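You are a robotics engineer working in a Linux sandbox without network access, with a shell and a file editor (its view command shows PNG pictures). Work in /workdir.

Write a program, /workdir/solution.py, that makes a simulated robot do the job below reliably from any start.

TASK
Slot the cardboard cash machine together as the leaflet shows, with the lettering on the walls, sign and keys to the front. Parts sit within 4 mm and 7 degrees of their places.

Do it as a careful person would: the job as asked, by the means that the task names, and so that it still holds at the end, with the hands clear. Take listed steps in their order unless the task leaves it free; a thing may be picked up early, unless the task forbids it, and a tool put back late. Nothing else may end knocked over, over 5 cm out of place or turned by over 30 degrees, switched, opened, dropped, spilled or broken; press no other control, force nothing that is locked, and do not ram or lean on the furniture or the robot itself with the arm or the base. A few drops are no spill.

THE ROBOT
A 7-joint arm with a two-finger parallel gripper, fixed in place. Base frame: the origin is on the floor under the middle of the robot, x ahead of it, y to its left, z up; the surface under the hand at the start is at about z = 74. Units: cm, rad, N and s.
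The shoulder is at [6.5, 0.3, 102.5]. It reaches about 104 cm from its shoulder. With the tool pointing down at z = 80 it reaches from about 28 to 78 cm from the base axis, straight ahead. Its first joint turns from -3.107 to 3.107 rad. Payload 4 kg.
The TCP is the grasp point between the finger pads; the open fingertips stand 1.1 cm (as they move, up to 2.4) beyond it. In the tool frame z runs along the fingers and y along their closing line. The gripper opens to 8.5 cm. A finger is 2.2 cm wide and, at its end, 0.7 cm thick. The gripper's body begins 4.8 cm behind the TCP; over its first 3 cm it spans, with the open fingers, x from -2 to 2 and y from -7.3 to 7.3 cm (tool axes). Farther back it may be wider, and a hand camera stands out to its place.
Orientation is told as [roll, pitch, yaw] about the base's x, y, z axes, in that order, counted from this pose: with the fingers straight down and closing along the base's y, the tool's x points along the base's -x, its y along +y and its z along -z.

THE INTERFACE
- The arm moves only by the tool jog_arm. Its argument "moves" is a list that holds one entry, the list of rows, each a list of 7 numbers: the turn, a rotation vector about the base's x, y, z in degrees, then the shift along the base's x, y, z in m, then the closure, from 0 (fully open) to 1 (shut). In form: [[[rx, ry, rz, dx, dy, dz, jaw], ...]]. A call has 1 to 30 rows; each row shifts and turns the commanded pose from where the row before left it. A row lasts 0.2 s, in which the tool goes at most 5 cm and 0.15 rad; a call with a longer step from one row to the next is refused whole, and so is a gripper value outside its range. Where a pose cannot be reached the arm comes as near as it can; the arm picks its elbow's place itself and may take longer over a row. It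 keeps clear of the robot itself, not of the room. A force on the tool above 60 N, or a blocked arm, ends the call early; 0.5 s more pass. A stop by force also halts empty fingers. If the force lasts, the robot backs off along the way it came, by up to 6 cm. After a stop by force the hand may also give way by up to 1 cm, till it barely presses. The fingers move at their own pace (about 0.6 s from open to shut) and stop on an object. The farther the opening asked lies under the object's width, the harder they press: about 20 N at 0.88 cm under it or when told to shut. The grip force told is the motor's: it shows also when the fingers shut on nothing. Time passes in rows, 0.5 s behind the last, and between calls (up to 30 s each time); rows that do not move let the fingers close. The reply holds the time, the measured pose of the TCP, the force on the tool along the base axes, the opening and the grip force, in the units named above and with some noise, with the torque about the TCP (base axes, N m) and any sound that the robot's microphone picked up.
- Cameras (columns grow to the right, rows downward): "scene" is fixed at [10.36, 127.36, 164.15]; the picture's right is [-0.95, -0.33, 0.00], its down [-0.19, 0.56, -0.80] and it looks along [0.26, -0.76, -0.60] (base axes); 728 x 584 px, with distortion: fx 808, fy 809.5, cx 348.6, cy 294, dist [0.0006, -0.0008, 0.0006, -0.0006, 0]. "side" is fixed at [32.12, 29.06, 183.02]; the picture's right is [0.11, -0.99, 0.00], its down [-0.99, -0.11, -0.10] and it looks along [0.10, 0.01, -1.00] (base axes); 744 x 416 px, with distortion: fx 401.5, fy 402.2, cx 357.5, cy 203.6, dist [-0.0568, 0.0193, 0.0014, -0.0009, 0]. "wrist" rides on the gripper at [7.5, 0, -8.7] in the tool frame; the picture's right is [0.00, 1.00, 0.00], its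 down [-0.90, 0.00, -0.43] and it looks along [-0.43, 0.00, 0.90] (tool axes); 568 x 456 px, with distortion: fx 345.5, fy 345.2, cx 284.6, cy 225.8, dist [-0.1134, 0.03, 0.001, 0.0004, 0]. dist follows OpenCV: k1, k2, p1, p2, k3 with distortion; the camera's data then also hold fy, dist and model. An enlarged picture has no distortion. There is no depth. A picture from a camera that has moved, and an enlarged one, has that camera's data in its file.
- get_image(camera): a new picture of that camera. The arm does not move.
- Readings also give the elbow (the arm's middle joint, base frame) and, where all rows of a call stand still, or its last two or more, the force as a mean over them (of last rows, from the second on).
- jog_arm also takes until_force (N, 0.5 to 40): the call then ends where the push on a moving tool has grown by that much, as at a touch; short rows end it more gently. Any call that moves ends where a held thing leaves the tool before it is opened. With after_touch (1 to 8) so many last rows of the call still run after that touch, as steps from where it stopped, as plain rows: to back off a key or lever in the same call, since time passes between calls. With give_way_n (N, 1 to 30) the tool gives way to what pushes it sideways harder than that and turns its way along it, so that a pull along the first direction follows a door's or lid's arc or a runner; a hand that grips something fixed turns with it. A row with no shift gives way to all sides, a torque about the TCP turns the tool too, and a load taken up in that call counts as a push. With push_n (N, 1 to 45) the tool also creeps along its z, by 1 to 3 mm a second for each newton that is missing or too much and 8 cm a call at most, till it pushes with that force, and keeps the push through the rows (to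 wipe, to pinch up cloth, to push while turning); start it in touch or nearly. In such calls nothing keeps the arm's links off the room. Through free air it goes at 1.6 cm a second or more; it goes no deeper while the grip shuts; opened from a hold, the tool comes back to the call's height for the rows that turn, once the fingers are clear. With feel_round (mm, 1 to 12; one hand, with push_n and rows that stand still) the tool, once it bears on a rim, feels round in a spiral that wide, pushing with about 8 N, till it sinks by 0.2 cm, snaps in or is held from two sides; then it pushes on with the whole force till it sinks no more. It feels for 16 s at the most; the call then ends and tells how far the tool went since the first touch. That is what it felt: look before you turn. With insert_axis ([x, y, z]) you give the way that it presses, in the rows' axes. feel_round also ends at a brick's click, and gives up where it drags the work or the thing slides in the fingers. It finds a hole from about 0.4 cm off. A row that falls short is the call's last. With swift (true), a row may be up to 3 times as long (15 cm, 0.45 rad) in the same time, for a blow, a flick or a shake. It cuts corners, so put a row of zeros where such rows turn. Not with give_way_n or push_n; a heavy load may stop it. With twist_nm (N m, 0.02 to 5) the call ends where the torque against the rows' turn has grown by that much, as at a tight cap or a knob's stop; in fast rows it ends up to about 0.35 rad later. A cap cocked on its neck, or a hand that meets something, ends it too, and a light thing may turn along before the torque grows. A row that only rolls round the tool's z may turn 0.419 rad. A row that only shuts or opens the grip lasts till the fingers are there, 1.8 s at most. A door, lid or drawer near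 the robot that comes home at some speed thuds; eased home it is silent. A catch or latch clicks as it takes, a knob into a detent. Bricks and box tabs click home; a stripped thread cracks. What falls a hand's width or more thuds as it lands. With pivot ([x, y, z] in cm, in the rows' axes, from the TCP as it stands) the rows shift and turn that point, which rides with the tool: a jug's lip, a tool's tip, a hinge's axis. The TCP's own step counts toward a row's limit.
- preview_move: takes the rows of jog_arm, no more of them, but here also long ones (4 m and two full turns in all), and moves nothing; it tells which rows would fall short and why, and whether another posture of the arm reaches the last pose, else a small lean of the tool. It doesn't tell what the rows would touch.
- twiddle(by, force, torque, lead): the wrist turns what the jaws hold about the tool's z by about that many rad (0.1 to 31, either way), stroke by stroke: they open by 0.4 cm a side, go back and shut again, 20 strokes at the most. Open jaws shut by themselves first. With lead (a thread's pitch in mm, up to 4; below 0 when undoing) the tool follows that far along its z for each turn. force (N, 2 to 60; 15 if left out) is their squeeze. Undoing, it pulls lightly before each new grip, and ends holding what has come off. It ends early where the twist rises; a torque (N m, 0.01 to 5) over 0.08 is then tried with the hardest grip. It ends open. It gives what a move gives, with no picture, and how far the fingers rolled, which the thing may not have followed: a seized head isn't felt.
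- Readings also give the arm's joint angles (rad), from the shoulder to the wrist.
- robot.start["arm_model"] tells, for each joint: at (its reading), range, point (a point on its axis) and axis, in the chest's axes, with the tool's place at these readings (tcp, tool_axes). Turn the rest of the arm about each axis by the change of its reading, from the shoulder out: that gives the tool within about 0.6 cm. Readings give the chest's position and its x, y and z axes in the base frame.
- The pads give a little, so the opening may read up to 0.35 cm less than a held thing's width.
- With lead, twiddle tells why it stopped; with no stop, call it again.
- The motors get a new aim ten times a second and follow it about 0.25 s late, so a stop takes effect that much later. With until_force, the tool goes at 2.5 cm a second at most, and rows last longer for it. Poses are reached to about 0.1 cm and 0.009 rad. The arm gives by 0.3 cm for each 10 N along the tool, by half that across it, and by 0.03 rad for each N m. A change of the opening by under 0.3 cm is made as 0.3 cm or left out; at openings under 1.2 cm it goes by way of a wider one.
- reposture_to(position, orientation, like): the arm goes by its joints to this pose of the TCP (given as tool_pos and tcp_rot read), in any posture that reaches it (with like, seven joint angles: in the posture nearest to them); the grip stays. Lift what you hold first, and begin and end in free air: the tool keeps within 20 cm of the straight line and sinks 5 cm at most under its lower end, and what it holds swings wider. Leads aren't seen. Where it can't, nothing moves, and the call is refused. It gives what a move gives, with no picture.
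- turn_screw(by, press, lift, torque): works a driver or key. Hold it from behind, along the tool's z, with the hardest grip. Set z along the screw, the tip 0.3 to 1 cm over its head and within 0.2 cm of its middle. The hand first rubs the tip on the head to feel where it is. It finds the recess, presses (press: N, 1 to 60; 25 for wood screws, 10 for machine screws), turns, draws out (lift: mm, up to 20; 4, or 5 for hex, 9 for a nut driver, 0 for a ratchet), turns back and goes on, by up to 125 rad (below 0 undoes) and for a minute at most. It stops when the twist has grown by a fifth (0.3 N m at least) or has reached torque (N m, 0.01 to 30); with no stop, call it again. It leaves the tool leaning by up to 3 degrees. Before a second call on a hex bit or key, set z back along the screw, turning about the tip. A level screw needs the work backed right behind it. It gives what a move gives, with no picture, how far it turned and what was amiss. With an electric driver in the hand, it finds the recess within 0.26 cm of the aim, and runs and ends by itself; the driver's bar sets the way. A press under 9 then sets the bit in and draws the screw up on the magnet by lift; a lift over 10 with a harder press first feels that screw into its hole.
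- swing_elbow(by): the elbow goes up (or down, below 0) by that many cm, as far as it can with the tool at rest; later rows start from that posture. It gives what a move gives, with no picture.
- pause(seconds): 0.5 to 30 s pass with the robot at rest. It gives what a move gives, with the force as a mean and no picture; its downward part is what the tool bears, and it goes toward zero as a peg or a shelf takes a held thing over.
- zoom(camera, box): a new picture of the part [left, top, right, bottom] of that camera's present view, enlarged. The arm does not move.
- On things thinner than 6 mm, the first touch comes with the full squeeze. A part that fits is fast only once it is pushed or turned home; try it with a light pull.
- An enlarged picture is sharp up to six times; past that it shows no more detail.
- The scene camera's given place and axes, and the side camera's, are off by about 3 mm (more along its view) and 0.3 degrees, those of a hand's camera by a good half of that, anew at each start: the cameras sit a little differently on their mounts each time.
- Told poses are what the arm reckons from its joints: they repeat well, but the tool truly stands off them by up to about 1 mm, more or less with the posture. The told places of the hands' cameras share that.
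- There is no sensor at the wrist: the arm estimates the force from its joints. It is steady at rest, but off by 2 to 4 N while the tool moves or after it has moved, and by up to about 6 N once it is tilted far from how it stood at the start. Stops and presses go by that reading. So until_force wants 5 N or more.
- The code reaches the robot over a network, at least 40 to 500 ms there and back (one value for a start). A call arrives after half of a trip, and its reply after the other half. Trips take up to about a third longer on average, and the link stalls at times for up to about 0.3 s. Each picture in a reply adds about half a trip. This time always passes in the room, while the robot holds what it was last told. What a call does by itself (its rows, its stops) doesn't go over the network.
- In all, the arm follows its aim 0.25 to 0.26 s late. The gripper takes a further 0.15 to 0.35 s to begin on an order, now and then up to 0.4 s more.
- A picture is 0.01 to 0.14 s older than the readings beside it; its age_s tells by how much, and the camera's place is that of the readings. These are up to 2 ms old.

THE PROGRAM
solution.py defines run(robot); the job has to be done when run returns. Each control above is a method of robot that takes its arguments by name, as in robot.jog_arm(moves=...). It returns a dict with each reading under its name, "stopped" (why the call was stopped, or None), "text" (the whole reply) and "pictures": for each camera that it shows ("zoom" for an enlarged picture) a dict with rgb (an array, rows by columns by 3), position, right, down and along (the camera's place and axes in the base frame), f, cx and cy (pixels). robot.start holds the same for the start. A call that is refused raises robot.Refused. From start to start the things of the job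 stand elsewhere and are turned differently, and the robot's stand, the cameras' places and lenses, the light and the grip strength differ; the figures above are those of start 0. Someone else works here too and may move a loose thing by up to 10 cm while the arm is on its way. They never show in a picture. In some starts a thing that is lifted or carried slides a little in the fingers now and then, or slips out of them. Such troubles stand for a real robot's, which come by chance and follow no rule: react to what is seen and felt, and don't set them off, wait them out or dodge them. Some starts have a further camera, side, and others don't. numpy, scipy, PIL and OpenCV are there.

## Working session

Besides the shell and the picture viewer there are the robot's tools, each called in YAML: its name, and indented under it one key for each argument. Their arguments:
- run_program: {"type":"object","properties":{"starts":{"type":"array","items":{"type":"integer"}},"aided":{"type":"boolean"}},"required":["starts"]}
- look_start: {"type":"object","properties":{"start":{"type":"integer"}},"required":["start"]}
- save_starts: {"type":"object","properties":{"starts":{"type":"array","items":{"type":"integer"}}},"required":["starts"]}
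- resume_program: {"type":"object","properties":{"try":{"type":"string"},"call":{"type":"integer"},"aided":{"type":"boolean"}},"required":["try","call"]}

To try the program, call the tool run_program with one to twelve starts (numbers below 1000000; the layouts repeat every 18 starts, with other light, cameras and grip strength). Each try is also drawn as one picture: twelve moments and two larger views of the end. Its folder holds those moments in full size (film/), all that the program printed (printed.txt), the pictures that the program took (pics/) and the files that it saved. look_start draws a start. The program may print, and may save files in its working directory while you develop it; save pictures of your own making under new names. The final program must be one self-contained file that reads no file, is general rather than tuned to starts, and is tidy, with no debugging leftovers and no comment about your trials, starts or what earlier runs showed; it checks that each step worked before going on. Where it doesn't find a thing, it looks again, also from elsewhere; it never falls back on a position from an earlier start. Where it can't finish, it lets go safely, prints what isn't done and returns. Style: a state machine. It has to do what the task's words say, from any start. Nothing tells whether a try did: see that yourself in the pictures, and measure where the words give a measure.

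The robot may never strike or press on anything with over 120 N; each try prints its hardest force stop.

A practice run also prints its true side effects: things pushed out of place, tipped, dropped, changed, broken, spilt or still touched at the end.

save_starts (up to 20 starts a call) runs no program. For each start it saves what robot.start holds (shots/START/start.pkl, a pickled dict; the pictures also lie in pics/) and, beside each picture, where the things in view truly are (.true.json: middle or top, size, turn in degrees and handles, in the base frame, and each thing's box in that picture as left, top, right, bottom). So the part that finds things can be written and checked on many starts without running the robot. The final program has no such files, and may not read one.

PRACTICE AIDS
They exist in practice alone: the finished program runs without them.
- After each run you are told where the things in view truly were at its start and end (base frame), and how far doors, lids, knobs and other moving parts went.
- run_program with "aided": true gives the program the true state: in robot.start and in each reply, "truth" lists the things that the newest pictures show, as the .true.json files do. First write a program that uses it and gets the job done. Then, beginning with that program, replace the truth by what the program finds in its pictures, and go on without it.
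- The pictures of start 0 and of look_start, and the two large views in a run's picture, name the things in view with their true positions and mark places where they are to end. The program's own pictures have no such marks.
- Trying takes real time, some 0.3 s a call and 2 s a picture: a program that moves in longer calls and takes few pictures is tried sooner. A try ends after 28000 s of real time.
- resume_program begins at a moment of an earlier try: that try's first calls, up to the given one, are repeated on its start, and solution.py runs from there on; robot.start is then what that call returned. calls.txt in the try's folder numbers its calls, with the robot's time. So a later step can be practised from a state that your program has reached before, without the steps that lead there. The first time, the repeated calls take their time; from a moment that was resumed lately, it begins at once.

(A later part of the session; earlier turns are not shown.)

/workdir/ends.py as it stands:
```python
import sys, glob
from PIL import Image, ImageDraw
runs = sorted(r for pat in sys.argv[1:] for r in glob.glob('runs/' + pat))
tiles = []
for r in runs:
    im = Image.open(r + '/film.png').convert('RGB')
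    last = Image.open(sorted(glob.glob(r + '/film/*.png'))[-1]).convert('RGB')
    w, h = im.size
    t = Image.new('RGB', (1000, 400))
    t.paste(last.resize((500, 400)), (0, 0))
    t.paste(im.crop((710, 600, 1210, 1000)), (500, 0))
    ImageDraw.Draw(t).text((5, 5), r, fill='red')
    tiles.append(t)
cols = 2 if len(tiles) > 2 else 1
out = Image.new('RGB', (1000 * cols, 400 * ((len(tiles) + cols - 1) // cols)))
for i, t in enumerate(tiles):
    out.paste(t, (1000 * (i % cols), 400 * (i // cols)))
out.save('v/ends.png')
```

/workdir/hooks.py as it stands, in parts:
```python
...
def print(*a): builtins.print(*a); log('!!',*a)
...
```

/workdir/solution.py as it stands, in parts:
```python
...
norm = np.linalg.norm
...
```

run_program:
  starts: [172,173,174,175,176,177,178,179,180,181,182,183]

```text
start 172: the program ran to its end; ended at 1189 s after 645 calls; force stops 0; side effects: none; picture: runs/040_start172/film.png
truly, at the start (base frame, cm): yellow motor middle [42.1, 16.0, 75.3], turned 88.0 degrees; red battery middle [45.0, -6.9, 77.2], turned 159.0 degrees; card sleeve middle [50.7, 0.5, 77.5], turned -76.0 degrees; white receipt roll middle [49.3, 17.6, 76.3], turned -90.0 degrees; roller bearer middle [50.0, 58.5, 77.4], turned 0.0 degrees; roller bearer middle [50.0, 54.3, 77.4], turned 0.0 degrees; note roller middle [47.0, 46.5, 76.3], turned 0.0 degrees; note roller middle [52.0, 46.5, 76.3], turned 0.0 degrees; play money bundle middle [52.0, 36.9, 75.4], turned 0.0 degrees; side wall middle [53.0, 67.5, 82.9], turned 0.0 degrees; side wall middle [53.0, 63.0, 82.9], turned 0.0 degrees; front wall middle [65.0, 0.0, 77.8], turned -90.0 degrees; back wall middle [75.0, 0.0, 81.8], turned -90.0 degrees; screen panel middle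 [70.0, 0.0, 78.8], turned -90.0 degrees; deck panel middle [70.9, 57.5, 77.0], turned -90.0 degrees; key block middle [44.7, 6.7, 75.4], turned -37.0 degrees
truly, at the end (base frame, cm): yellow motor middle [62.2, 26.0, 76.9], turned 0.0 degrees; red battery middle [69.6, 25.1, 78.4], turned -89.0 degrees; card sleeve middle [62.3, 22.8, 78.7], turned -90.0 degrees; white receipt roll middle [69.9, 32.1, 78.1], turned -2.0 degrees; roller bearer middle [62.9, 35.9, 78.0], turned 0.0 degrees; roller bearer middle [62.9, 28.7, 78.0], turned 0.0 degrees; note roller middle [65.1, 32.3, 79.0], turned 180.0 degrees; note roller middle [60.7, 32.3, 79.0], turned 0.0 degrees; play money bundle middle [63.2, 32.3, 80.5], turned -90.0 degrees; side wall middle [65.1, 37.6, 83.5], turned 0.0 degrees; side wall middle [65.1, 20.6, 83.5], turned 0.0 degrees; front wall middle [58.6, 29.0, 79.6], turned -90.0 degrees; back wall middle [71.7, 29.2, 83.6], turned -90.0 degrees; screen panel middle [68.2, 29.1, 86.6], turned -90.0 degrees; deck panel middle [62.0, 29.1, 83.6], turned -90.0 degrees; key block middle [62.2, 29.7, 83.5], turned -90.0 degrees
receipt roll: it has slipped out of the fingers
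receipt roll: the receipt roll is not where it was
key block: it has been shifted
The cash machine is together.

start 173: the program ran to its end; ended at 732 s after 465 calls; force stops 0; side effects: none; picture: runs/040_start173/film.png
truly, at the start (base frame, cm): yellow motor middle [38.1, -5.0, 75.7], turned 59.0 degrees; red battery middle [41.8, 23.9, 77.2], turned 10.0 degrees; card sleeve middle [48.1, -8.0, 77.3], turned -3.0 degrees; white receipt roll middle [37.2, 7.2, 75.5], turned -6.0 degrees; roller bearer middle [45.0, 63.5, 77.4], turned 0.0 degrees; roller bearer middle [45.0, 59.3, 77.4], turned 0.0 degrees; note roller middle [42.0, 51.5, 76.3], turned 0.0 degrees; note roller middle [47.0, 51.5, 76.3], turned 0.0 degrees; play money bundle middle [43.4, 41.1, 75.4], turned 171.0 degrees; side wall middle [48.0, 72.5, 82.9], turned 0.0 degrees; side wall middle [48.0, 68.0, 82.9], turned 0.0 degrees; front wall middle [60.0, 5.0, 77.8], turned -90.0 degrees; back wall middle [70.0, 5.0, 81.8], turned -90.0 degrees; screen panel middle [65.0, 5.0, 78.8], turned -90.0 degrees; deck panel middle [65.8, 62.5, 77.0], turned -90.0 degrees; key block middle [44.0, 29.5, 75.4], turned -90.0 degrees
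truly, at the end (base frame, cm): yellow motor middle [57.2, 31.0, 76.9], turned 0.0 degrees; red battery middle [64.6, 30.1, 78.4], turned -90.0 degrees; card sleeve middle [57.2, 27.8, 78.7], turned 90.0 degrees; white receipt roll middle [64.9, 37.1, 78.1], turned -86.0 degrees; roller bearer middle [57.8, 40.8, 78.0], turned 0.0 degrees; roller bearer middle [57.8, 33.7, 78.0], turned 0.0 degrees; note roller middle [60.1, 37.4, 79.0], turned -180.0 degrees; note roller middle [55.7, 37.4, 79.0], turned -180.0 degrees; play money bundle middle [58.0, 37.3, 80.5], turned 90.0 degrees; side wall middle [60.1, 42.6, 83.5], turned 0.0 degrees; side wall middle [60.0, 25.6, 83.5], turned 0.0 degrees; front wall middle [53.4, 34.1, 79.6], turned -90.0 degrees; back wall middle [66.6, 34.0, 83.6], turned -90.0 degrees; screen panel middle [63.1, 34.1, 86.6], turned -90.0 degrees; deck panel middle [56.9, 34.1, 83.6], turned -90.0 degrees; key block middle [57.1, 34.7, 83.5], turned -90.0 degrees
back wall: it does not sit in its place
The cash machine is together.

start 174: the program ran to its end; ended at 702 s after 442 calls; force stops 0; side effects: none; picture: runs/040_start174/film.png
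truly, at the start (base frame, cm): yellow motor middle [37.7, 5.9, 75.7], turned 166.0 degrees; red battery middle [33.7, -12.1, 77.2], turned -139.0 degrees; card sleeve middle [38.8, -17.8, 77.5], turned 108.0 degrees; white receipt roll middle [39.9, 25.2, 76.3], turned -39.0 degrees; roller bearer middle [40.0, 48.5, 77.4], turned 0.0 degrees; roller bearer middle [40.0, 44.3, 77.4], turned 0.0 degrees; note roller middle [37.0, 36.5, 76.3], turned 0.0 degrees; note roller middle [42.0, 36.5, 76.3], turned 0.0 degrees; play money bundle middle [33.0, 23.7, 75.3], turned -2.0 degrees; side wall middle [43.0, 57.5, 82.9], turned 0.0 degrees; side wall middle [43.0, 53.0, 82.9], turned 0.0 degrees; front wall middle [55.0, -10.0, 77.8], turned -90.0 degrees; back wall middle [65.0, -10.0, 81.8], turned -90.0 degrees; screen panel middle [60.0, -10.0, 78.8], turned -90.0 degrees; deck panel middle [60.8, 47.5, 77.0], turned -90.0 degrees; key block middle [34.7, -7.1, 75.4], turned 180.0 degrees
truly, at the end (base frame, cm): yellow motor middle [52.2, 16.0, 76.9], turned 0.0 degrees; red battery middle [59.6, 15.0, 78.4], turned -90.0 degrees; card sleeve middle [52.2, 12.7, 78.7], turned -90.0 degrees; white receipt roll middle [59.9, 22.1, 78.1], turned -90.0 degrees; roller bearer middle [52.9, 25.9, 78.0], turned 0.0 degrees; roller bearer middle [52.9, 18.6, 78.0], turned 0.0 degrees; note roller middle [55.1, 22.4, 79.0], turned -180.0 degrees; note roller middle [50.8, 22.3, 79.0], turned 180.0 degrees; play money bundle middle [53.1, 22.3, 80.5], turned -90.0 degrees; side wall middle [55.1, 27.6, 83.5], turned 0.0 degrees; side wall middle [55.1, 10.6, 83.5], turned 0.0 degrees; front wall middle [48.5, 19.0, 79.6], turned -90.0 degrees; back wall middle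 [61.7, 19.1, 83.6], turned -90.0 degrees; screen panel middle [58.1, 19.1, 86.6], turned -90.0 degrees; deck panel middle [52.0, 19.0, 83.6], turned -90.0 degrees; key block middle [52.2, 19.6, 83.5], turned -90.0 degrees
The cash machine is together.

start 175: the program ran to its end; ended at 682 s after 431 calls; force stops 0; side effects: none; picture: runs/040_start175/film.png
truly, at the start (base frame, cm): yellow motor middle [49.3, -13.4, 75.7], turned 1.0 degrees; red battery middle [47.6, 23.5, 77.2], turned 117.0 degrees; card sleeve middle [49.5, -2.5, 77.5], turned -90.0 degrees; white receipt roll middle [40.6, 38.9, 75.1], turned 83.0 degrees; roller bearer middle [50.0, 53.5, 77.4], turned 0.0 degrees; roller bearer middle [50.0, 49.3, 77.4], turned 0.0 degrees; note roller middle [47.0, 41.5, 76.3], turned 0.0 degrees; note roller middle [52.0, 41.5, 76.3], turned 0.0 degrees; play money bundle middle [47.0, 29.6, 75.4], turned -78.0 degrees; side wall middle [53.0, 62.5, 82.9], turned 0.0 degrees; side wall middle [53.0, 58.0, 82.9], turned 0.0 degrees; front wall middle [65.0, -5.0, 77.8], turned -90.0 degrees; back wall middle [75.0, -5.0, 81.8], turned -90.0 degrees; screen panel middle [70.0, -5.0, 78.8], turned -90.0 degrees; deck panel middle [70.8, 52.5, 77.0], turned -90.0 degrees; key block middle [46.1, 14.7, 75.4], turned 163.0 degrees
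truly, at the end (base frame, cm): yellow motor middle [62.2, 21.0, 76.9], turned -1.0 degrees; red battery middle [69.5, 20.1, 78.4], turned -90.0 degrees; card sleeve middle [62.1, 17.7, 78.7], turned -90.0 degrees; white receipt roll middle [69.8, 27.0, 78.1], turned -23.0 degrees; roller bearer middle [62.8, 30.9, 78.0], turned 0.0 degrees; roller bearer middle [62.8, 23.7, 78.0], turned 0.0 degrees; note roller middle [65.1, 27.4, 79.0], turned 180.0 degrees; note roller middle [60.6, 27.3, 79.0], turned 180.0 degrees; play money bundle middle [63.1, 27.3, 80.5], turned 90.0 degrees; side wall middle [65.0, 32.5, 83.5], turned 0.0 degrees; side wall middle [65.0, 15.6, 83.5], turned 0.0 degrees; front wall middle [58.4, 24.1, 79.6], turned -90.0 degrees; back wall middle [71.6, 24.0, 83.6], turned -90.0 degrees; screen panel middle [68.0, 24.1, 86.6], turned -90.0 degrees; deck panel middle [61.8, 24.0, 83.7], turned -90.0 degrees; key block middle [61.9, 24.5, 83.5], turned -90.0 degrees
The cash machine is together.

start 176: the program ran to its end; ended at 719 s after 473 calls; force stops 0; side effects: none; picture: runs/040_start176/film.png
truly, at the start (base frame, cm): yellow motor middle [17.2, -50.6, 75.7], turned -15.0 degrees; red battery middle [21.7, -38.0, 76.4], turned 49.0 degrees; card sleeve middle [11.4, -56.1, 77.5], turned -143.0 degrees; white receipt roll middle [21.4, -47.0, 76.3], turned 167.0 degrees; roller bearer middle [59.0, -11.7, 77.4], turned -45.0 degrees; roller bearer middle [56.1, -14.6, 77.4], turned -45.0 degrees; note roller middle [48.4, -18.0, 76.3], turned -45.0 degrees; note roller middle [52.0, -21.6, 76.3], turned -45.0 degrees; play money bundle middle [39.5, -26.3, 75.4], turned -22.0 degrees; side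 wall middle [67.5, -7.4, 82.9], turned -45.0 degrees; side wall middle [64.3, -10.6, 82.9], turned -45.0 degrees; front wall middle [28.3, -63.6, 77.8], turned -135.0 degrees; back wall middle [35.3, -70.7, 81.8], turned -135.0 degrees; screen panel middle [31.8, -67.2, 78.8], turned -135.0 degrees; deck panel middle [73.1, -27.1, 77.0], turned -135.0 degrees; key block middle [34.3, -35.0, 75.4], turned -135.0 degrees
truly, at the end (base frame, cm): yellow motor middle [44.7, -43.4, 76.9], turned -45.0 degrees; red battery middle [49.2, -49.2, 78.4], turned -134.0 degrees; card sleeve middle [42.3, -45.7, 78.7], turned -135.0 degrees; white receipt roll middle [54.4, -44.4, 78.1], turned -132.0 degrees; roller bearer middle [52.1, -36.8, 78.0], turned -45.0 degrees; roller bearer middle [47.0, -41.9, 78.0], turned -45.0 degrees; note roller middle [51.1, -40.9, 79.0], turned 135.0 degrees; note roller middle [47.9, -37.9, 79.0], turned 135.0 degrees; play money bundle middle [49.7, -39.4, 80.5], turned -135.0 degrees; side wall middle [54.8, -37.2, 83.5], turned -45.0 degrees; side wall middle [42.8, -49.2, 83.5], turned -45.0 degrees; front wall middle [44.1, -38.4, 79.6], turned -135.0 degrees; back wall middle [53.6, -47.8, 83.6], turned -135.0 degrees; screen panel middle [51.0, -45.3, 86.6], turned -135.0 degrees; deck panel middle [46.6, -40.9, 83.6], turned -135.0 degrees; key block middle [47.0, -40.7, 83.5], turned -135.0 degrees
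right side wall: it has slipped out of the fingers
The cash machine is together.

start 177: the program ran to its end; ended at 730 s after 475 calls; force stops 0; side effects: none; picture: runs/040_start177/film.png
truly, at the start (base frame, cm): yellow motor middle [42.4, 6.0, 75.7], turned 134.0 degrees; red battery middle [41.8, -16.6, 77.2], turned 121.0 degrees; card sleeve middle [39.4, -5.9, 77.5], turned 128.0 degrees; white receipt roll middle [35.1, 12.4, 75.1], turned -79.0 degrees; roller bearer middle [45.0, 48.5, 77.4], turned 0.0 degrees; roller bearer middle [45.0, 44.3, 77.4], turned 0.0 degrees; note roller middle [42.0, 36.5, 76.3], turned 0.0 degrees; note roller middle [47.0, 36.5, 76.3], turned 0.0 degrees; play money bundle middle [40.1, 24.2, 75.4], turned -151.0 degrees; side wall middle [48.0, 57.5, 82.9], turned 0.0 degrees; side wall middle [48.0, 53.0, 82.9], turned 0.0 degrees; front wall middle [60.0, -10.0, 77.8], turned -90.0 degrees; back wall middle [70.0, -10.0, 81.8], turned -90.0 degrees; screen panel middle [65.0, -10.0, 78.8], turned -90.0 degrees; deck panel middle [65.8, 47.5, 77.0], turned -90.0 degrees; key block middle [44.0, 14.5, 75.4], turned -90.0 degrees
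truly, at the end (base frame, cm): yellow motor middle [57.2, 15.9, 76.9], turned 0.0 degrees; red battery middle [64.6, 15.0, 78.4], turned 90.0 degrees; card sleeve middle [57.2, 12.8, 78.7], turned 90.0 degrees; white receipt roll middle [64.8, 22.1, 78.1], turned -80.0 degrees; roller bearer middle [57.9, 25.9, 78.0], turned 0.0 degrees; roller bearer middle [57.9, 18.6, 78.0], turned 0.0 degrees; note roller middle [60.1, 22.4, 79.0], turned 180.0 degrees; note roller middle [55.7, 22.5, 79.0], turned 180.0 degrees; play money bundle middle [58.1, 22.3, 80.5], turned -90.0 degrees; side wall middle [60.0, 27.6, 83.5], turned 0.0 degrees; side wall middle [60.0, 10.6, 83.5], turned 0.0 degrees; front wall middle [53.5, 19.1, 79.6], turned -90.0 degrees; back wall middle [66.7, 19.1, 83.6], turned -90.0 degrees; screen panel middle [63.0, 19.1, 86.6], turned -90.0 degrees; deck panel middle [56.8, 19.1, 83.7], turned -90.0 degrees; key block middle [56.9, 19.7, 83.5], turned -90.0 degrees
receipt roll: it has slipped out of the fingers
The cash machine is together.

start 178: the program ran to its end; ended at 773 s after 433 calls; force stops 0; side effects: none; picture: runs/040_start178/film.png
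truly, at the start (base frame, cm): yellow motor middle [44.2, -14.5, 75.7], turned -35.0 degrees; red battery middle [44.5, 18.2, 77.2], turned 100.0 degrees; card sleeve middle [45.9, -2.6, 77.5], turned -147.0 degrees; white receipt roll middle [45.5, 12.0, 76.3], turned -64.0 degrees; roller bearer middle [50.0, 53.5, 77.4], turned 0.0 degrees; roller bearer middle [50.0, 49.3, 77.4], turned 0.0 degrees; note roller middle [47.0, 41.5, 76.3], turned 0.0 degrees; note roller middle [52.0, 41.5, 76.3], turned 0.0 degrees; play money bundle middle [46.6, 28.5, 75.4], turned 50.0 degrees; side wall middle [53.0, 62.5, 82.9], turned 0.0 degrees; side wall middle [53.0, 58.0, 82.9], turned 0.0 degrees; front wall middle [65.0, -5.0, 77.8], turned -90.0 degrees; back wall middle [75.0, -5.0, 81.8], turned -90.0 degrees; screen panel middle [70.0, -5.0, 78.8], turned -90.0 degrees; deck panel middle [70.8, 52.5, 77.0], turned -90.0 degrees; key block middle [49.0, 19.5, 75.4], turned -90.0 degrees
truly, at the end (base frame, cm): yellow motor middle [62.2, 21.0, 76.9], turned 0.0 degrees; red battery middle [69.5, 20.1, 78.4], turned 89.0 degrees; card sleeve middle [62.2, 17.7, 78.7], turned 90.0 degrees; white receipt roll middle [69.8, 27.1, 78.1], turned -176.0 degrees; roller bearer middle [62.8, 30.9, 78.0], turned 0.0 degrees; roller bearer middle [62.8, 23.7, 78.0], turned 0.0 degrees; note roller middle [65.0, 27.4, 79.0], turned -139.0 degrees; note roller middle [60.6, 27.4, 79.0], turned -179.0 degrees; play money bundle middle [63.1, 27.3, 80.5], turned -90.0 degrees; side wall middle [64.9, 32.6, 83.5], turned 0.0 degrees; side wall middle [65.0, 15.6, 83.5], turned 0.0 degrees; front wall middle [58.4, 24.1, 79.6], turned -90.0 degrees; back wall middle [71.6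, 24.1, 83.6], turned -90.0 degrees; screen panel middle [67.9, 24.1, 86.6], turned -90.0 degrees; deck panel middle [61.8, 24.1, 83.6], turned -90.0 degrees; key block middle [61.9, 24.6, 83.5], turned -90.0 degrees
The cash machine is together.

start 179: the program ran to its end; ended at 758 s after 443 calls; force stops 0; side effects: none; picture: runs/040_start179/film.png
truly, at the start (base frame, cm): yellow motor middle [42.5, 5.0, 75.5], turned -155.0 degrees; red battery middle [45.6, -3.2, 77.2], turned 20.0 degrees; card sleeve middle [52.2, -7.6, 77.5], turned 167.0 degrees; white receipt roll middle [52.0, -19.1, 76.3], turned 151.0 degrees; roller bearer middle [50.0, 48.5, 77.4], turned 0.0 degrees; roller bearer middle [50.0, 44.3, 77.4], turned 0.0 degrees; note roller middle [47.0, 36.5, 76.3], turned 0.0 degrees; note roller middle [52.0, 36.5, 76.3], turned 0.0 degrees; play money bundle middle [47.3, 23.1, 75.4], turned -1.0 degrees; side wall middle [53.0, 57.5, 82.9], turned 0.0 degrees; side wall middle [53.0, 53.0, 82.9], turned 0.0 degrees; front wall middle [65.0, -10.0, 77.8], turned -90.0 degrees; back wall middle [75.0, -10.0, 81.8], turned -90.0 degrees; screen panel middle [70.0, -10.0, 78.8], turned -90.0 degrees; deck panel middle [70.8, 47.5, 77.0], turned -90.0 degrees; key block middle [49.0, 14.5, 75.4], turned -90.0 degrees
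truly, at the end (base frame, cm): yellow motor middle [62.3, 15.8, 76.9], turned 0.0 degrees; red battery middle [69.5, 15.1, 78.4], turned 91.0 degrees; card sleeve middle [62.3, 12.7, 78.7], turned 90.0 degrees; white receipt roll middle [70.0, 22.0, 78.1], turned 164.0 degrees; roller bearer middle [62.9, 25.8, 78.0], turned 0.0 degrees; roller bearer middle [62.9, 18.6, 78.0], turned 0.0 degrees; note roller middle [65.1, 22.1, 79.0], turned -180.0 degrees; note roller middle [60.7, 22.2, 79.0], turned -180.0 degrees; play money bundle middle [63.1, 22.2, 80.5], turned -90.0 degrees; side wall middle [65.1, 27.6, 83.5], turned 0.0 degrees; side wall middle [65.1, 10.6, 83.5], turned 0.0 degrees; front wall middle [58.5, 19.0, 79.6], turned -90.0 degrees; back wall middle [71.7, 19.1, 83.6], turned -90.0 degrees; screen panel middle [68.1, 19.1, 86.6], turned -90.0 degrees; deck panel middle [62.0, 19.1, 83.6], turned -90.0 degrees; key block middle [62.1, 19.6, 83.5], turned -90.0 degrees
The cash machine is together.

start 180: the program ran to its end; ended at 794 s after 440 calls; force stops 0; side effects: none; picture: runs/040_start180/film.png
truly, at the start (base frame, cm): yellow motor middle [34.4, 25.8, 75.7], turned 2.0 degrees; red battery middle [34.0, -4.7, 77.2], turned -123.0 degrees; card sleeve middle [34.4, 4.8, 77.5], turned 61.0 degrees; white receipt roll middle [34.0, 9.9, 76.3], turned -178.0 degrees; roller bearer middle [40.0, 58.5, 77.4], turned 0.0 degrees; roller bearer middle [40.0, 54.3, 77.4], turned 0.0 degrees; note roller middle [37.0, 46.5, 76.3], turned 0.0 degrees; note roller middle [42.0, 46.5, 76.3], turned 0.0 degrees; play money bundle middle [36.6, 33.0, 75.4], turned 117.0 degrees; side wall middle [43.0,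 67.5, 82.9], turned 0.0 degrees; side wall middle [43.0, 63.0, 82.9], turned 0.0 degrees; front wall middle [55.0, 0.0, 77.8], turned -90.0 degrees; back wall middle [65.0, 0.0, 81.8], turned -90.0 degrees; screen panel middle [60.0, 0.0, 78.8], turned -90.0 degrees; deck panel middle [60.8, 57.5, 77.0], turned -90.0 degrees; key block middle [33.3, 18.5, 75.4], turned -102.0 degrees
truly, at the end (base frame, cm): yellow motor middle [52.2, 25.9, 76.9], turned 0.0 degrees; red battery middle [59.5, 25.0, 78.4], turned 91.0 degrees; card sleeve middle [52.2, 22.8, 78.7], turned 90.0 degrees; white receipt roll middle [59.9, 32.1, 78.1], turned 119.0 degrees; roller bearer middle [52.8, 35.9, 78.0], turned 0.0 degrees; roller bearer middle [52.9, 28.7, 78.0], turned 0.0 degrees; note roller middle [55.1, 32.4, 79.0], turned -179.0 degrees; note roller middle [50.7, 32.4, 79.0], turned -179.0 degrees; play money bundle middle [53.1, 32.3, 80.5], turned 90.0 degrees; side wall middle [55.0, 37.6, 83.5], turned 0.0 degrees; side wall middle [55.1, 20.6, 83.5], turned 0.0 degrees; front wall middle [48.5, 29.1, 79.6], turned -90.0 degrees; back wall middle [61.7, 29.1, 83.6], turned -90.0 degrees; screen panel middle [58.0, 29.1, 86.6], turned -89.0 degrees; deck panel middle [51.8, 29.0, 83.6], turned -90.0 degrees; key block middle [52.0, 29.6, 83.5], turned -89.0 degrees
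The cash machine is together.

start 181: the program ran to its end; ended at 966 s after 510 calls; force stops 0; side effects: none; picture: runs/040_start181/film.png
truly, at the start (base frame, cm): yellow motor middle [37.4, 16.1, 75.7], turned 36.0 degrees; red battery middle [41.9, -16.3, 74.8], turned 25.0 degrees; card sleeve middle [39.5, 2.5, 77.5], turned -90.0 degrees; white receipt roll middle [36.6, 7.9, 76.3], turned 62.0 degrees; roller bearer middle [40.0, 58.5, 77.4], turned 0.0 degrees; roller bearer middle [40.0, 54.3, 77.4], turned 0.0 degrees; note roller middle [37.0, 46.5, 76.3], turned 0.0 degrees; note roller middle [42.0, 46.5, 76.3], turned 0.0 degrees; play money bundle middle [36.8, 36.2, 75.4], turned -88.0 degrees; side wall middle [43.0, 67.5, 82.9], turned 0.0 degrees; side wall middle [43.0, 63.0, 82.9], turned 0.0 degrees; front wall middle [55.0, 0.0, 77.8], turned -90.0 degrees; back wall middle [65.0, 0.0, 81.8], turned -90.0 degrees; screen panel middle [60.0, 0.0, 78.8], turned -90.0 degrees; deck panel middle [60.8, 57.5, 77.0], turned -90.0 degrees; key block middle [35.2, 26.3, 75.4], turned 167.0 degrees
truly, at the end (base frame, cm): yellow motor middle [52.2, 26.0, 76.9], turned 0.0 degrees; red battery middle [59.5, 25.1, 78.4], turned 90.0 degrees; card sleeve middle [52.1, 22.8, 78.7], turned -90.0 degrees; white receipt roll middle [59.8, 32.0, 78.1], turned 48.0 degrees; roller bearer middle [52.8, 35.9, 78.0], turned 0.0 degrees; roller bearer middle [52.8, 28.6, 78.0], turned 0.0 degrees; note roller middle [55.0, 32.5, 79.0], turned 180.0 degrees; note roller middle [50.6, 32.5, 79.0], turned -180.0 degrees; play money bundle middle [52.9, 32.4, 80.5], turned -90.0 degrees; side wall middle [55.0, 37.6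, 83.5], turned 0.0 degrees; side wall middle [55.0, 20.6, 83.5], turned 0.0 degrees; front wall middle [48.4, 29.1, 79.6], turned -90.0 degrees; back wall middle [61.7, 29.1, 83.6], turned -90.0 degrees; screen panel middle [57.9, 29.1, 86.6], turned -90.0 degrees; deck panel middle [51.8, 29.1, 83.7], turned -90.0 degrees; key block middle [51.9, 29.6, 83.5], turned -90.0 degrees
battery: the battery is not where it was
battery: it has slipped out of the fingers
The cash machine is together.

start 182: the program ran to its end; ended at 777 s after 483 calls; force stops 0; side effects: none; picture: runs/040_start182/film.png
truly, at the start (base frame, cm): yellow motor middle [34.2, 6.4, 75.7], turned 127.0 degrees; red battery middle [42.3, -13.2, 77.2], turned -66.0 degrees; card sleeve middle [39.8, 0.0, 77.5], turned -96.0 degrees; white receipt roll middle [32.3, -10.7, 75.5], turned 140.0 degrees; roller bearer middle [40.0, 53.5, 77.4], turned 0.0 degrees; roller bearer middle [40.0, 49.3, 77.4], turned 0.0 degrees; note roller middle [37.0, 41.5, 76.3], turned 0.0 degrees; note roller middle [42.0, 41.5, 76.3], turned 0.0 degrees; play money bundle middle [34.9, 31.5, 75.4], turned 72.0 degrees; side wall middle [43.0, 62.5, 82.9], turned 0.0 degrees; side wall middle [43.0, 58.0, 82.9], turned 0.0 degrees; front wall middle [55.0, -5.0, 77.8], turned -90.0 degrees; back wall middle [65.0, -5.0, 81.8], turned -90.0 degrees; screen panel middle [60.0, -5.0, 78.8], turned -90.0 degrees; deck panel middle [60.8, 52.5, 77.0], turned -90.0 degrees; key block middle [39.0, 19.5, 75.4], turned -90.0 degrees
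truly, at the end (base frame, cm): yellow motor middle [52.3, 20.9, 76.9], turned 0.0 degrees; red battery middle [59.6, 20.0, 78.4], turned -91.0 degrees; card sleeve middle [52.3, 17.7, 78.7], turned -90.0 degrees; white receipt roll middle [59.9, 27.1, 78.1], turned 137.0 degrees; roller bearer middle [52.8, 30.8, 78.0], turned 0.0 degrees; roller bearer middle [52.8, 23.7, 78.0], turned 0.0 degrees; note roller middle [55.1, 27.3, 79.0], turned 180.0 degrees; note roller middle [50.7, 27.4, 79.0], turned 180.0 degrees; side wall middle [55.1, 32.5, 83.5], turned 0.0 degrees; side wall middle [55.1, 15.5, 83.5], turned 0.0 degrees; front wall middle [48.5, 24.1, 79.6], turned -90.0 degrees; back wall middle [61.8, 24.0, 83.6], turned -90.0 degrees; screen panel middle [58.1, 24.1, 86.6], turned -90.0 degrees; deck panel middle [52.0, 24.0, 83.6], turned -90.0 degrees; key block middle [52.1, 24.6, 83.5], turned -90.0 degrees; purple cash card middle [52.4, 17.6, 81.2], turned 0.0 degrees
motor: it has slipped out of the fingers
The cash machine is together.

start 183: the program ran to its end; ended at 844 s after 516 calls; force stops 0; side effects: none; picture: runs/040_start183/film.png
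truly, at the start (base frame, cm): yellow motor middle [32.8, -1.0, 75.6], turned -131.0 degrees; red battery middle [39.8, -3.9, 77.2], turned 39.0 degrees; card sleeve middle [35.5, -13.9, 77.5], turned -146.0 degrees; white receipt roll middle [36.8, 15.9, 76.3], turned -84.0 degrees; roller bearer middle [40.0, 53.5, 77.4], turned 0.0 degrees; roller bearer middle [40.0, 49.3, 77.4], turned 0.0 degrees; note roller middle [37.0, 41.5, 76.3], turned 0.0 degrees; note roller middle [42.0, 41.5, 76.3], turned 0.0 degrees; play money bundle middle [38.7, 29.5, 75.4], turned 0.0 degrees; side wall middle [43.0, 62.5, 82.9], turned 0.0 degrees; side wall middle [43.0, 58.0, 82.9], turned 0.0 degrees; front wall middle [55.0, -5.0, 77.8], turned -90.0 degrees; back wall middle [65.0, -5.0, 81.8], turned -90.0 degrees; screen panel middle [60.0, -5.0, 78.8], turned -90.0 degrees; deck panel middle [60.8, 52.5, 77.0], turned -90.0 degrees; key block middle [37.2, 20.9, 75.4], turned 2.0 degrees
truly, at the end (base frame, cm): yellow motor middle [52.3, 20.9, 76.9], turned 0.0 degrees; red battery middle [59.5, 20.0, 78.4], turned -90.0 degrees; card sleeve middle [52.3, 17.6, 78.7], turned -90.0 degrees; white receipt roll middle [59.9, 27.0, 78.1], turned -44.0 degrees; roller bearer middle [52.9, 30.8, 78.0], turned 0.0 degrees; roller bearer middle [52.9, 23.6, 78.0], turned 0.0 degrees; note roller middle [55.1, 27.2, 79.0], turned 0.0 degrees; note roller middle [50.7, 27.2, 79.0], turned 0.0 degrees; play money bundle middle [53.1, 27.2, 80.5], turned 90.0 degrees; side wall middle [55.1, 32.5, 83.5], turned 0.0 degrees; side wall middle [55.1, 15.5, 83.5], turned 0.0 degrees; front wall middle [48.5, 24.0, 79.6], turned -90.0 degrees; back wall middle [61.7, 24.0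, 83.6], turned -90.0 degrees; screen panel middle [58.1, 24.0, 86.6], turned -90.0 degrees; deck panel middle [52.0, 23.9, 83.6], turned -90.0 degrees; key block middle [52.2, 24.3, 83.5], turned -90.0 degrees
motor: it does not sit in its place
key block: it has been shifted
The cash machine is together.
```

```bash
cd /workdir && python ends.py '040*' && cat > chk040.py <<'EOF'
import numpy as np
# kit origin (from the racks' true start poses), heading, then true end middles
R={
172:((65,29),0,"62.2 26.0 76.9;69.6 25.1 78.4;62.3 22.8 78.7;69.9 32.1 78.1;62.9 35.9 78;62.9 28.7 78;65.1 32.3 79;60.7 32.3 79;63.2 32.3 80.5;65.1 37.6 83.5;65.1 20.6 83.5;58.6 29.0 79.6;71.7 29.2 83.6;68.2 29.1 86.6;62.0 29.1 83.6;62.2 29.7 83.5"),
173:((60,34),0,"57.2 31.0 76.9;64.6 30.1 78.4;57.2 27.8 78.7;64.9 37.1 78.1;57.8 40.8 78;57.8 33.7 78;60.1 37.4 79;55.7 37.4 79;58.0 37.3 80.5;60.1 42.6 83.5;60.0 25.6 83.5;53.4 34.1 79.6;66.6 34.0 83.6;63.1 34.1 86.6;56.9 34.1 83.6;57.1 34.7 83.5"),
174:((55,19),0,"52.2 16.0 76.9;59.6 15.0 78.4;52.2 12.7 78.7;59.9 22.1 78.1;52.9 25.9 78;52.9 18.6 78;55.1 22.4 79;50.8 22.3 79;53.1 22.3 80.5;55.1 27.6 83.5;55.1 10.6 83.5;48.5 19.0 79.6;61.7 19.1 83.6;58.1 19.1 86.6;52.0 19.0 83.6;52.2 19.6 83.5"),
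175:((65,24),0,"62.2 21.0 76.9;69.5 20.1 78.4;62.1 17.7 78.7;69.8 27.0 78.1;62.8 30.9 78;62.8 23.7 78;65.1 27.4 79;60.6 27.3 79;63.1 27.3 80.5;65.0 32.5 83.5;65.0 15.6 83.5;58.4 24.1 79.6;71.6 24.0 83.6;68.0 24.1 86.6;61.8 24.0 83.7;61.9 24.5 83.5"),
176:((48.79,-43.13),-45,"44.7 -43.4 76.9;49.2 -49.2 78.4;42.3 -45.7 78.7;54.4 -44.4 78.1;52.1 -36.8 78;47.0 -41.9 78;51.1 -40.9 79;47.9 -37.9 79;49.7 -39.4 80.5;54.8 -37.2 83.5;42.8 -49.2 83.5;44.1 -38.4 79.6;53.6 -47.8 83.6;51.0 -45.3 86.6;46.6 -40.9 83.6;47.0 -40.7 83.5"),
177:((60,19),0,"57.2 15.9 76.9;64.6 15.0 78.4;57.2 12.8 78.7;64.8 22.1 78.1;57.9 25.9 78;57.9 18.6 78;60.1 22.4 79;55.7 22.5 79;58.1 22.3 80.5;60.0 27.6 83.5;60.0 10.6 83.5;53.5 19.1 79.6;66.7 19.1 83.6;63.0 19.1 86.6;56.8 19.1 83.7;56.9 19.7 83.5"),
178:((65,24),0,"62.2 21.0 76.9;69.5 20.1 78.4;62.2 17.7 78.7;69.8 27.1 78.1;62.8 30.9 78;62.8 23.7 78;65.0 27.4 79;60.6 27.4 79;63.1 27.3 80.5;64.9 32.6 83.5;65.0 15.6 83.5;58.4 24.1 79.6;71.6 24.1 83.6;67.9 24.1 86.6;61.8 24.1 83.6;61.9 24.6 83.5"),
179:((65,19),0,"62.3 15.8 76.9;69.5 15.1 78.4;62.3 12.7 78.7;70.0 22.0 78.1;62.9 25.8 78;62.9 18.6 78;65.1 22.1 79;60.7 22.2 79;63.1 22.2 80.5;65.1 27.6 83.5;65.1 10.6 83.5;58.5 19.0 79.6;71.7 19.1 83.6;68.1 19.1 86.6;62.0 19.1 83.6;62.1 19.6 83.5"),
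180:((55,29),0,"52.2 25.9 76.9;59.5 25.0 78.4;52.2 22.8 78.7;59.9 32.1 78.1;52.8 35.9 78;52.9 28.7 78;55.1 32.4 79;50.7 32.4 79;53.1 32.3 80.5;55.0 37.6 83.5;55.1 20.6 83.5;48.5 29.1 79.6;61.7 29.1 83.6;58.0 29.1 86.6;51.8 29.0 83.6;52.0 29.6 83.5"),
181:((55,29),0,"52.2 26.0 76.9;59.5 25.1 78.4;52.1 22.8 78.7;59.8 32.0 78.1;52.8 35.9 78;52.8 28.6 78;55.0 32.5 79;50.6 32.5 79;52.9 32.4 80.5;55.0 37.6 83.5;55.0 20.6 83.5;48.4 29.1 79.6;61.7 29.1 83.6;57.9 29.1 86.6;51.8 29.1 83.7;51.9 29.6 83.5"),
182:((55,24),0,"52.3 20.9 76.9;59.6 20.0 78.4;52.3 17.7 78.7;59.9 27.1 78.1;52.8 30.8 78;52.8 23.7 78;55.1 27.3 79;50.7 27.4 79;nan nan nan;55.1 32.5 83.5;55.1 15.5 83.5;48.5 24.1 79.6;61.8 24.0 83.6;58.1 24.1 86.6;52.0 24.0 83.6;52.1 24.6 83.5"),
183:((55,24),0,"52.3 20.9 76.9;59.5 20.0 78.4;52.3 17.6 78.7;59.9 27.0 78.1;52.9 30.8 78;52.9 23.6 78;55.1 27.2 79;50.7 27.2 79;53.1 27.2 80.5;55.1 32.5 83.5;55.1 15.5 83.5;48.5 24.0 79.6;61.7 24.0 83.6;58.1 24.0 86.6;52.0 23.9 83.6;52.2 24.3 83.5")}
P=dict(motor=(-2.82,-3.15,.35),battery=(4.5,-4.03,1.8),sleeve=(-2.82,-6.35,2.1),roll=(4.8,3,1.5),bearL=(-2.25,6.8,1.4),bearR=(-2.25,-.45,1.4),rollerB=(-.05,3.175,2.35),rollerF=(-4.45,3.175,2.35),money=(-1.96,3.2,3.85),sideL=(0,8.5,6.92),sideR=(0,-8.5,6.92),front=(-6.6,0,3),back=(6.6,0,7),screen=(3,0,10),deck=(-3.15,0,7.05),keys=(-3,.5,6.9))
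names=list(P); A=np.array(list(P.values()))
for s,(o,h,t) in R.items():
    p=np.array([r.split() for r in t.split(';')],float)-(*o,76.6); c,n=np.cos(np.radians(h)),np.sin(np.radians(h))
    d=p@np.array([[c,-n,0],[n,c,0],[0,0,1]])-A; e=np.linalg.norm(d,axis=1)*10
    common=np.nanmedian(d[:6],0); r=np.linalg.norm(d-common*(1,1,0),axis=1)*10
    print(s,'worst from the places at the start %.1f mm (%s); from the base as shifted %.1f mm (%s); shift'%(np.nanmax(e),names[np.nanargmax(e)],np.nanmax(r),names[np.nanargmax(r)]),common[:2].round(2))
EOF
python chk040.py; cmp solution.py runs/040_start183/solution.py && echo "file = the one run"
```

```text
172 worst from the places at the start 2.8 mm (keys); from the base as shifted 1.7 mm (front); shift [0.11 0.14]
173 worst from the places at the start 2.8 mm (rollerF); from the base as shifted 1.5 mm (back); shift [0.05 0.14]
174 worst from the places at the start 2.8 mm (rollerF); from the base as shifted 1.7 mm (rollerB); shift [0.1  0.08]
175 worst from the places at the start 2.7 mm (rollerB); from the base as shifted 1.8 mm (rollerB); shift [0.01 0.12]
176 worst from the places at the start 1.7 mm (rollerF); from the base as shifted 1.6 mm (front); shift [0.1  0.04]
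177 worst from the places at the start 3.6 mm (rollerF); from the base as shifted 2.7 mm (rollerF); shift [0.06 0.08]
178 worst from the places at the start 2.4 mm (rollerF); from the base as shifted 1.2 mm (rollerF); shift [0.02 0.12]
179 worst from the places at the start 2.0 mm (roll); from the base as shifted 1.7 mm (battery); shift [0.13 0.02]
180 worst from the places at the start 2.8 mm (rollerF); from the base as shifted 1.8 mm (rollerF); shift [0.03 0.1 ]
181 worst from the places at the start 3.3 mm (rollerF); from the base as shifted 2.2 mm (rollerF); shift [0.01 0.12]
182 worst from the places at the start 2.8 mm (rollerF); from the base as shifted 1.9 mm (rollerF); shift [0.1  0.05]
183 worst from the places at the start 2.8 mm (keys); from the base as shifted 2.3 mm (keys); shift [0.12 0.02]
file = the one run
```

View /workdir/v/ends.png

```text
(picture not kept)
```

```bash
cd /workdir && cat pics.py; for s in 178 182; do ls runs/040_start$s/pics/*.png | wc -l; done; python - <<'EOF'
import glob,os,cv2,numpy as np
for s,(a,b) in {178:(52,76),182:(66,90)}.items():
    fs=sorted((f for f in glob.glob(f'runs/040_start{s}/pics/*.png')),key=lambda f:int(os.path.basename(f).split('_')[0]))
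    ims=[]
    for f in fs[a:b]:
        im=cv2.resize(cv2.imread(f),(300,240)); cv2.putText(im,os.path.basename(f)[:-4],(4,16),0,.55,(0,0,255),2); ims.append(im)
    cv2.imwrite(f'v/m{s}.png',np.vstack([np.hstack(ims[i:i+6]) for i in range(0,24,6)]))
EOF
```

```text
import sys,glob
from PIL import Image, ImageDraw
run,*ns=sys.argv[1:]
fs=[f for n in ns for f in glob.glob(f'runs/{run}/pics/{int(n):03d}_*.png')]
c=min(4,len(fs)); out=Image.new('RGB',(480*c,384*((len(fs)+c-1)//c)))
for i,f in enumerate(fs):
    im=Image.open(f).convert('RGB').resize((480,384)); ImageDraw.Draw(im).text((3,3),f.split('/')[-1],fill='cyan'); out.paste(im,(480*(i%c),384*(i//c)))
out.save('v/o.png')
130
145
```

View /workdir/v/m178.png

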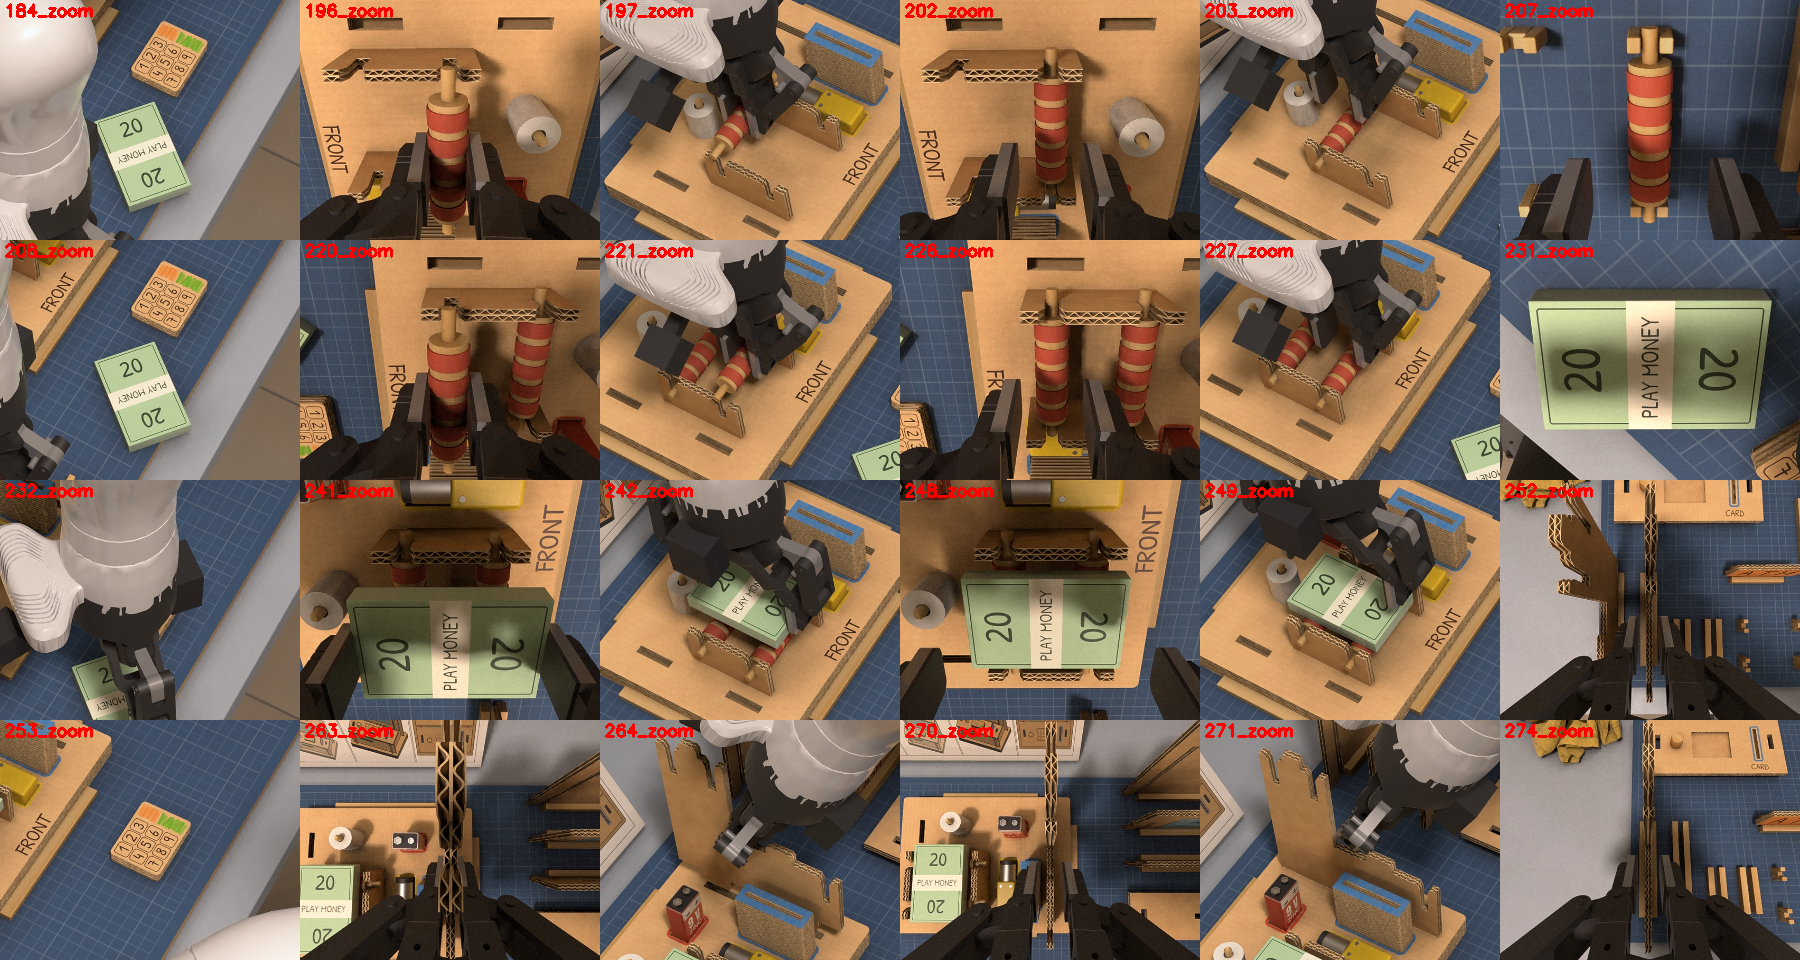

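View /workdir/v/m182.png

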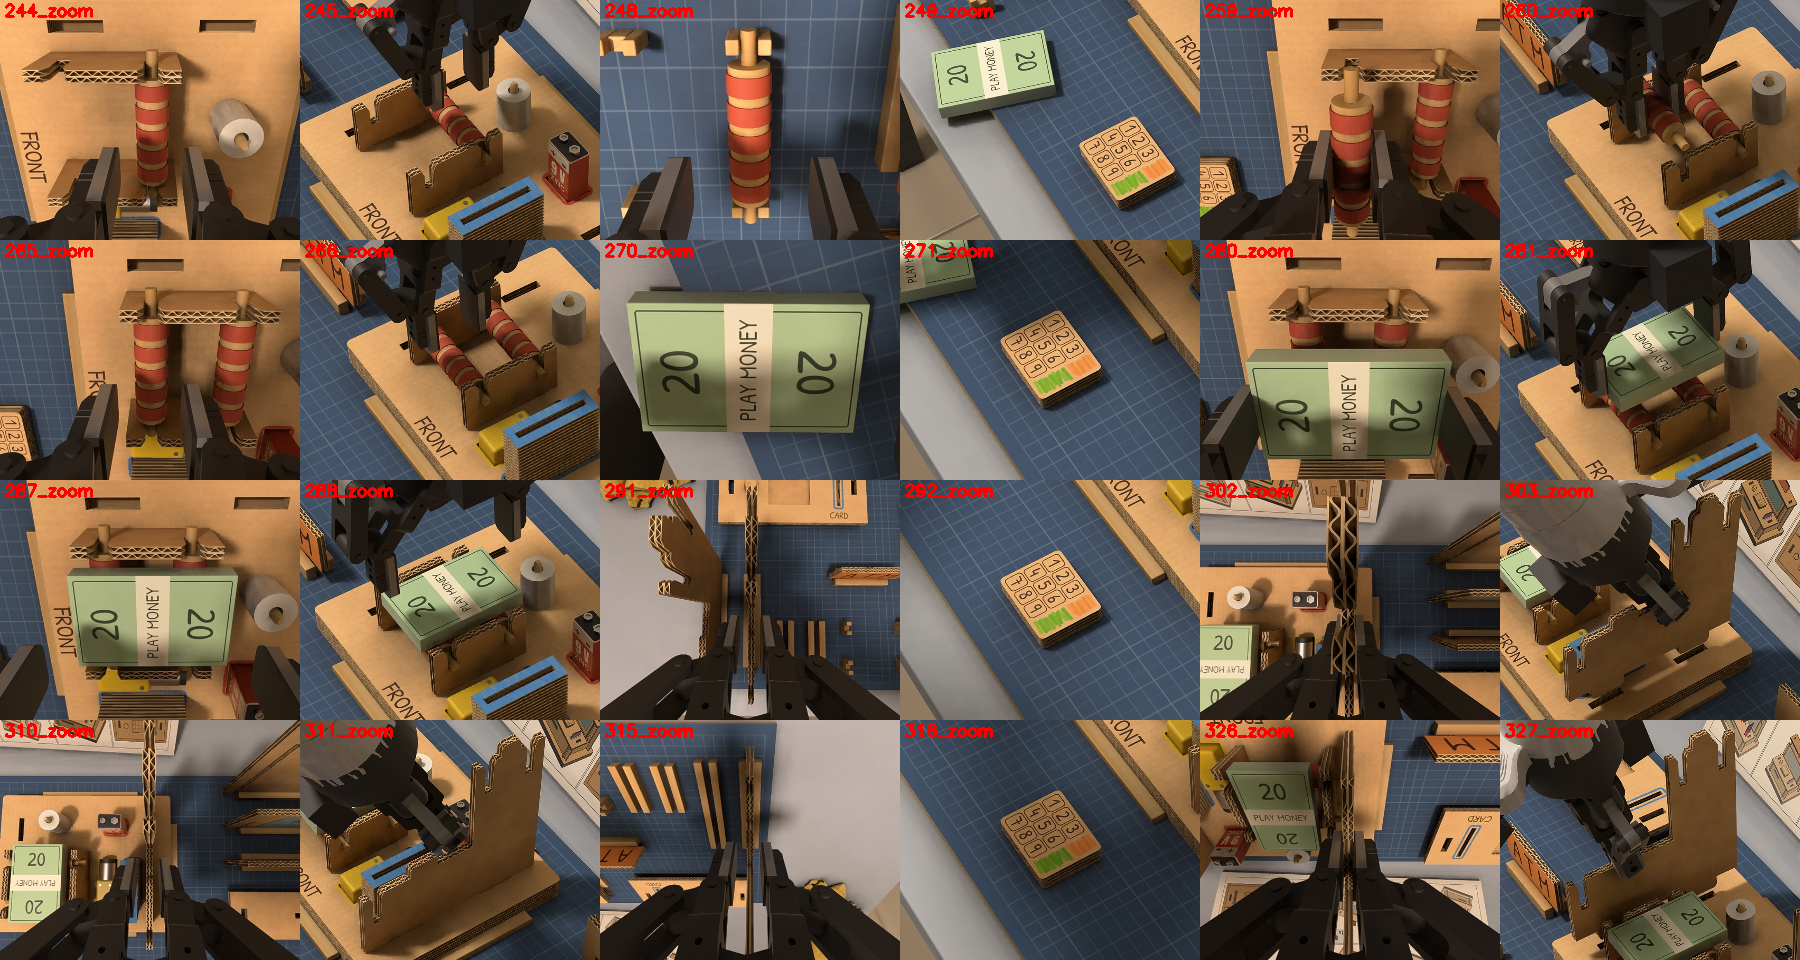

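```bash
cd /workdir && python - <<'EOF'
import glob,os,cv2,numpy as np
fs=sorted((f for f in glob.glob('runs/040_start182/pics/*.png')),key=lambda f:int(os.path.basename(f).split('_')[0]))
ims=[]
for f in fs[100:124]:
    im=cv2.resize(cv2.imread(f),(300,240)); cv2.putText(im,os.path.basename(f)[:-4],(4,16),0,.55,(0,0,255),2); ims.append(im)
cv2.imwrite('v/m182.png',np.vstack([np.hstack(ims[i:i+6]) for i in range(0,24,6)]))
EOF
grep -nE "open\(|pickle|truth|imwrite|OPTIONS" solution.py; tail -8 solution.py; cmp solution.py runs/040_start172/solution.py && echo final_in_place
```

```text
        self.fly(self.vantage((0, 0, 8), 38))


def run(robot):
    job = Job(robot)
    job.run(job.survey)
    left = [part.name for part in PARTS if part not in job.bench.fitted]
    print('Not fitted: ' + ', '.join(left) if left else 'The cash machine is together.')
final_in_place
```

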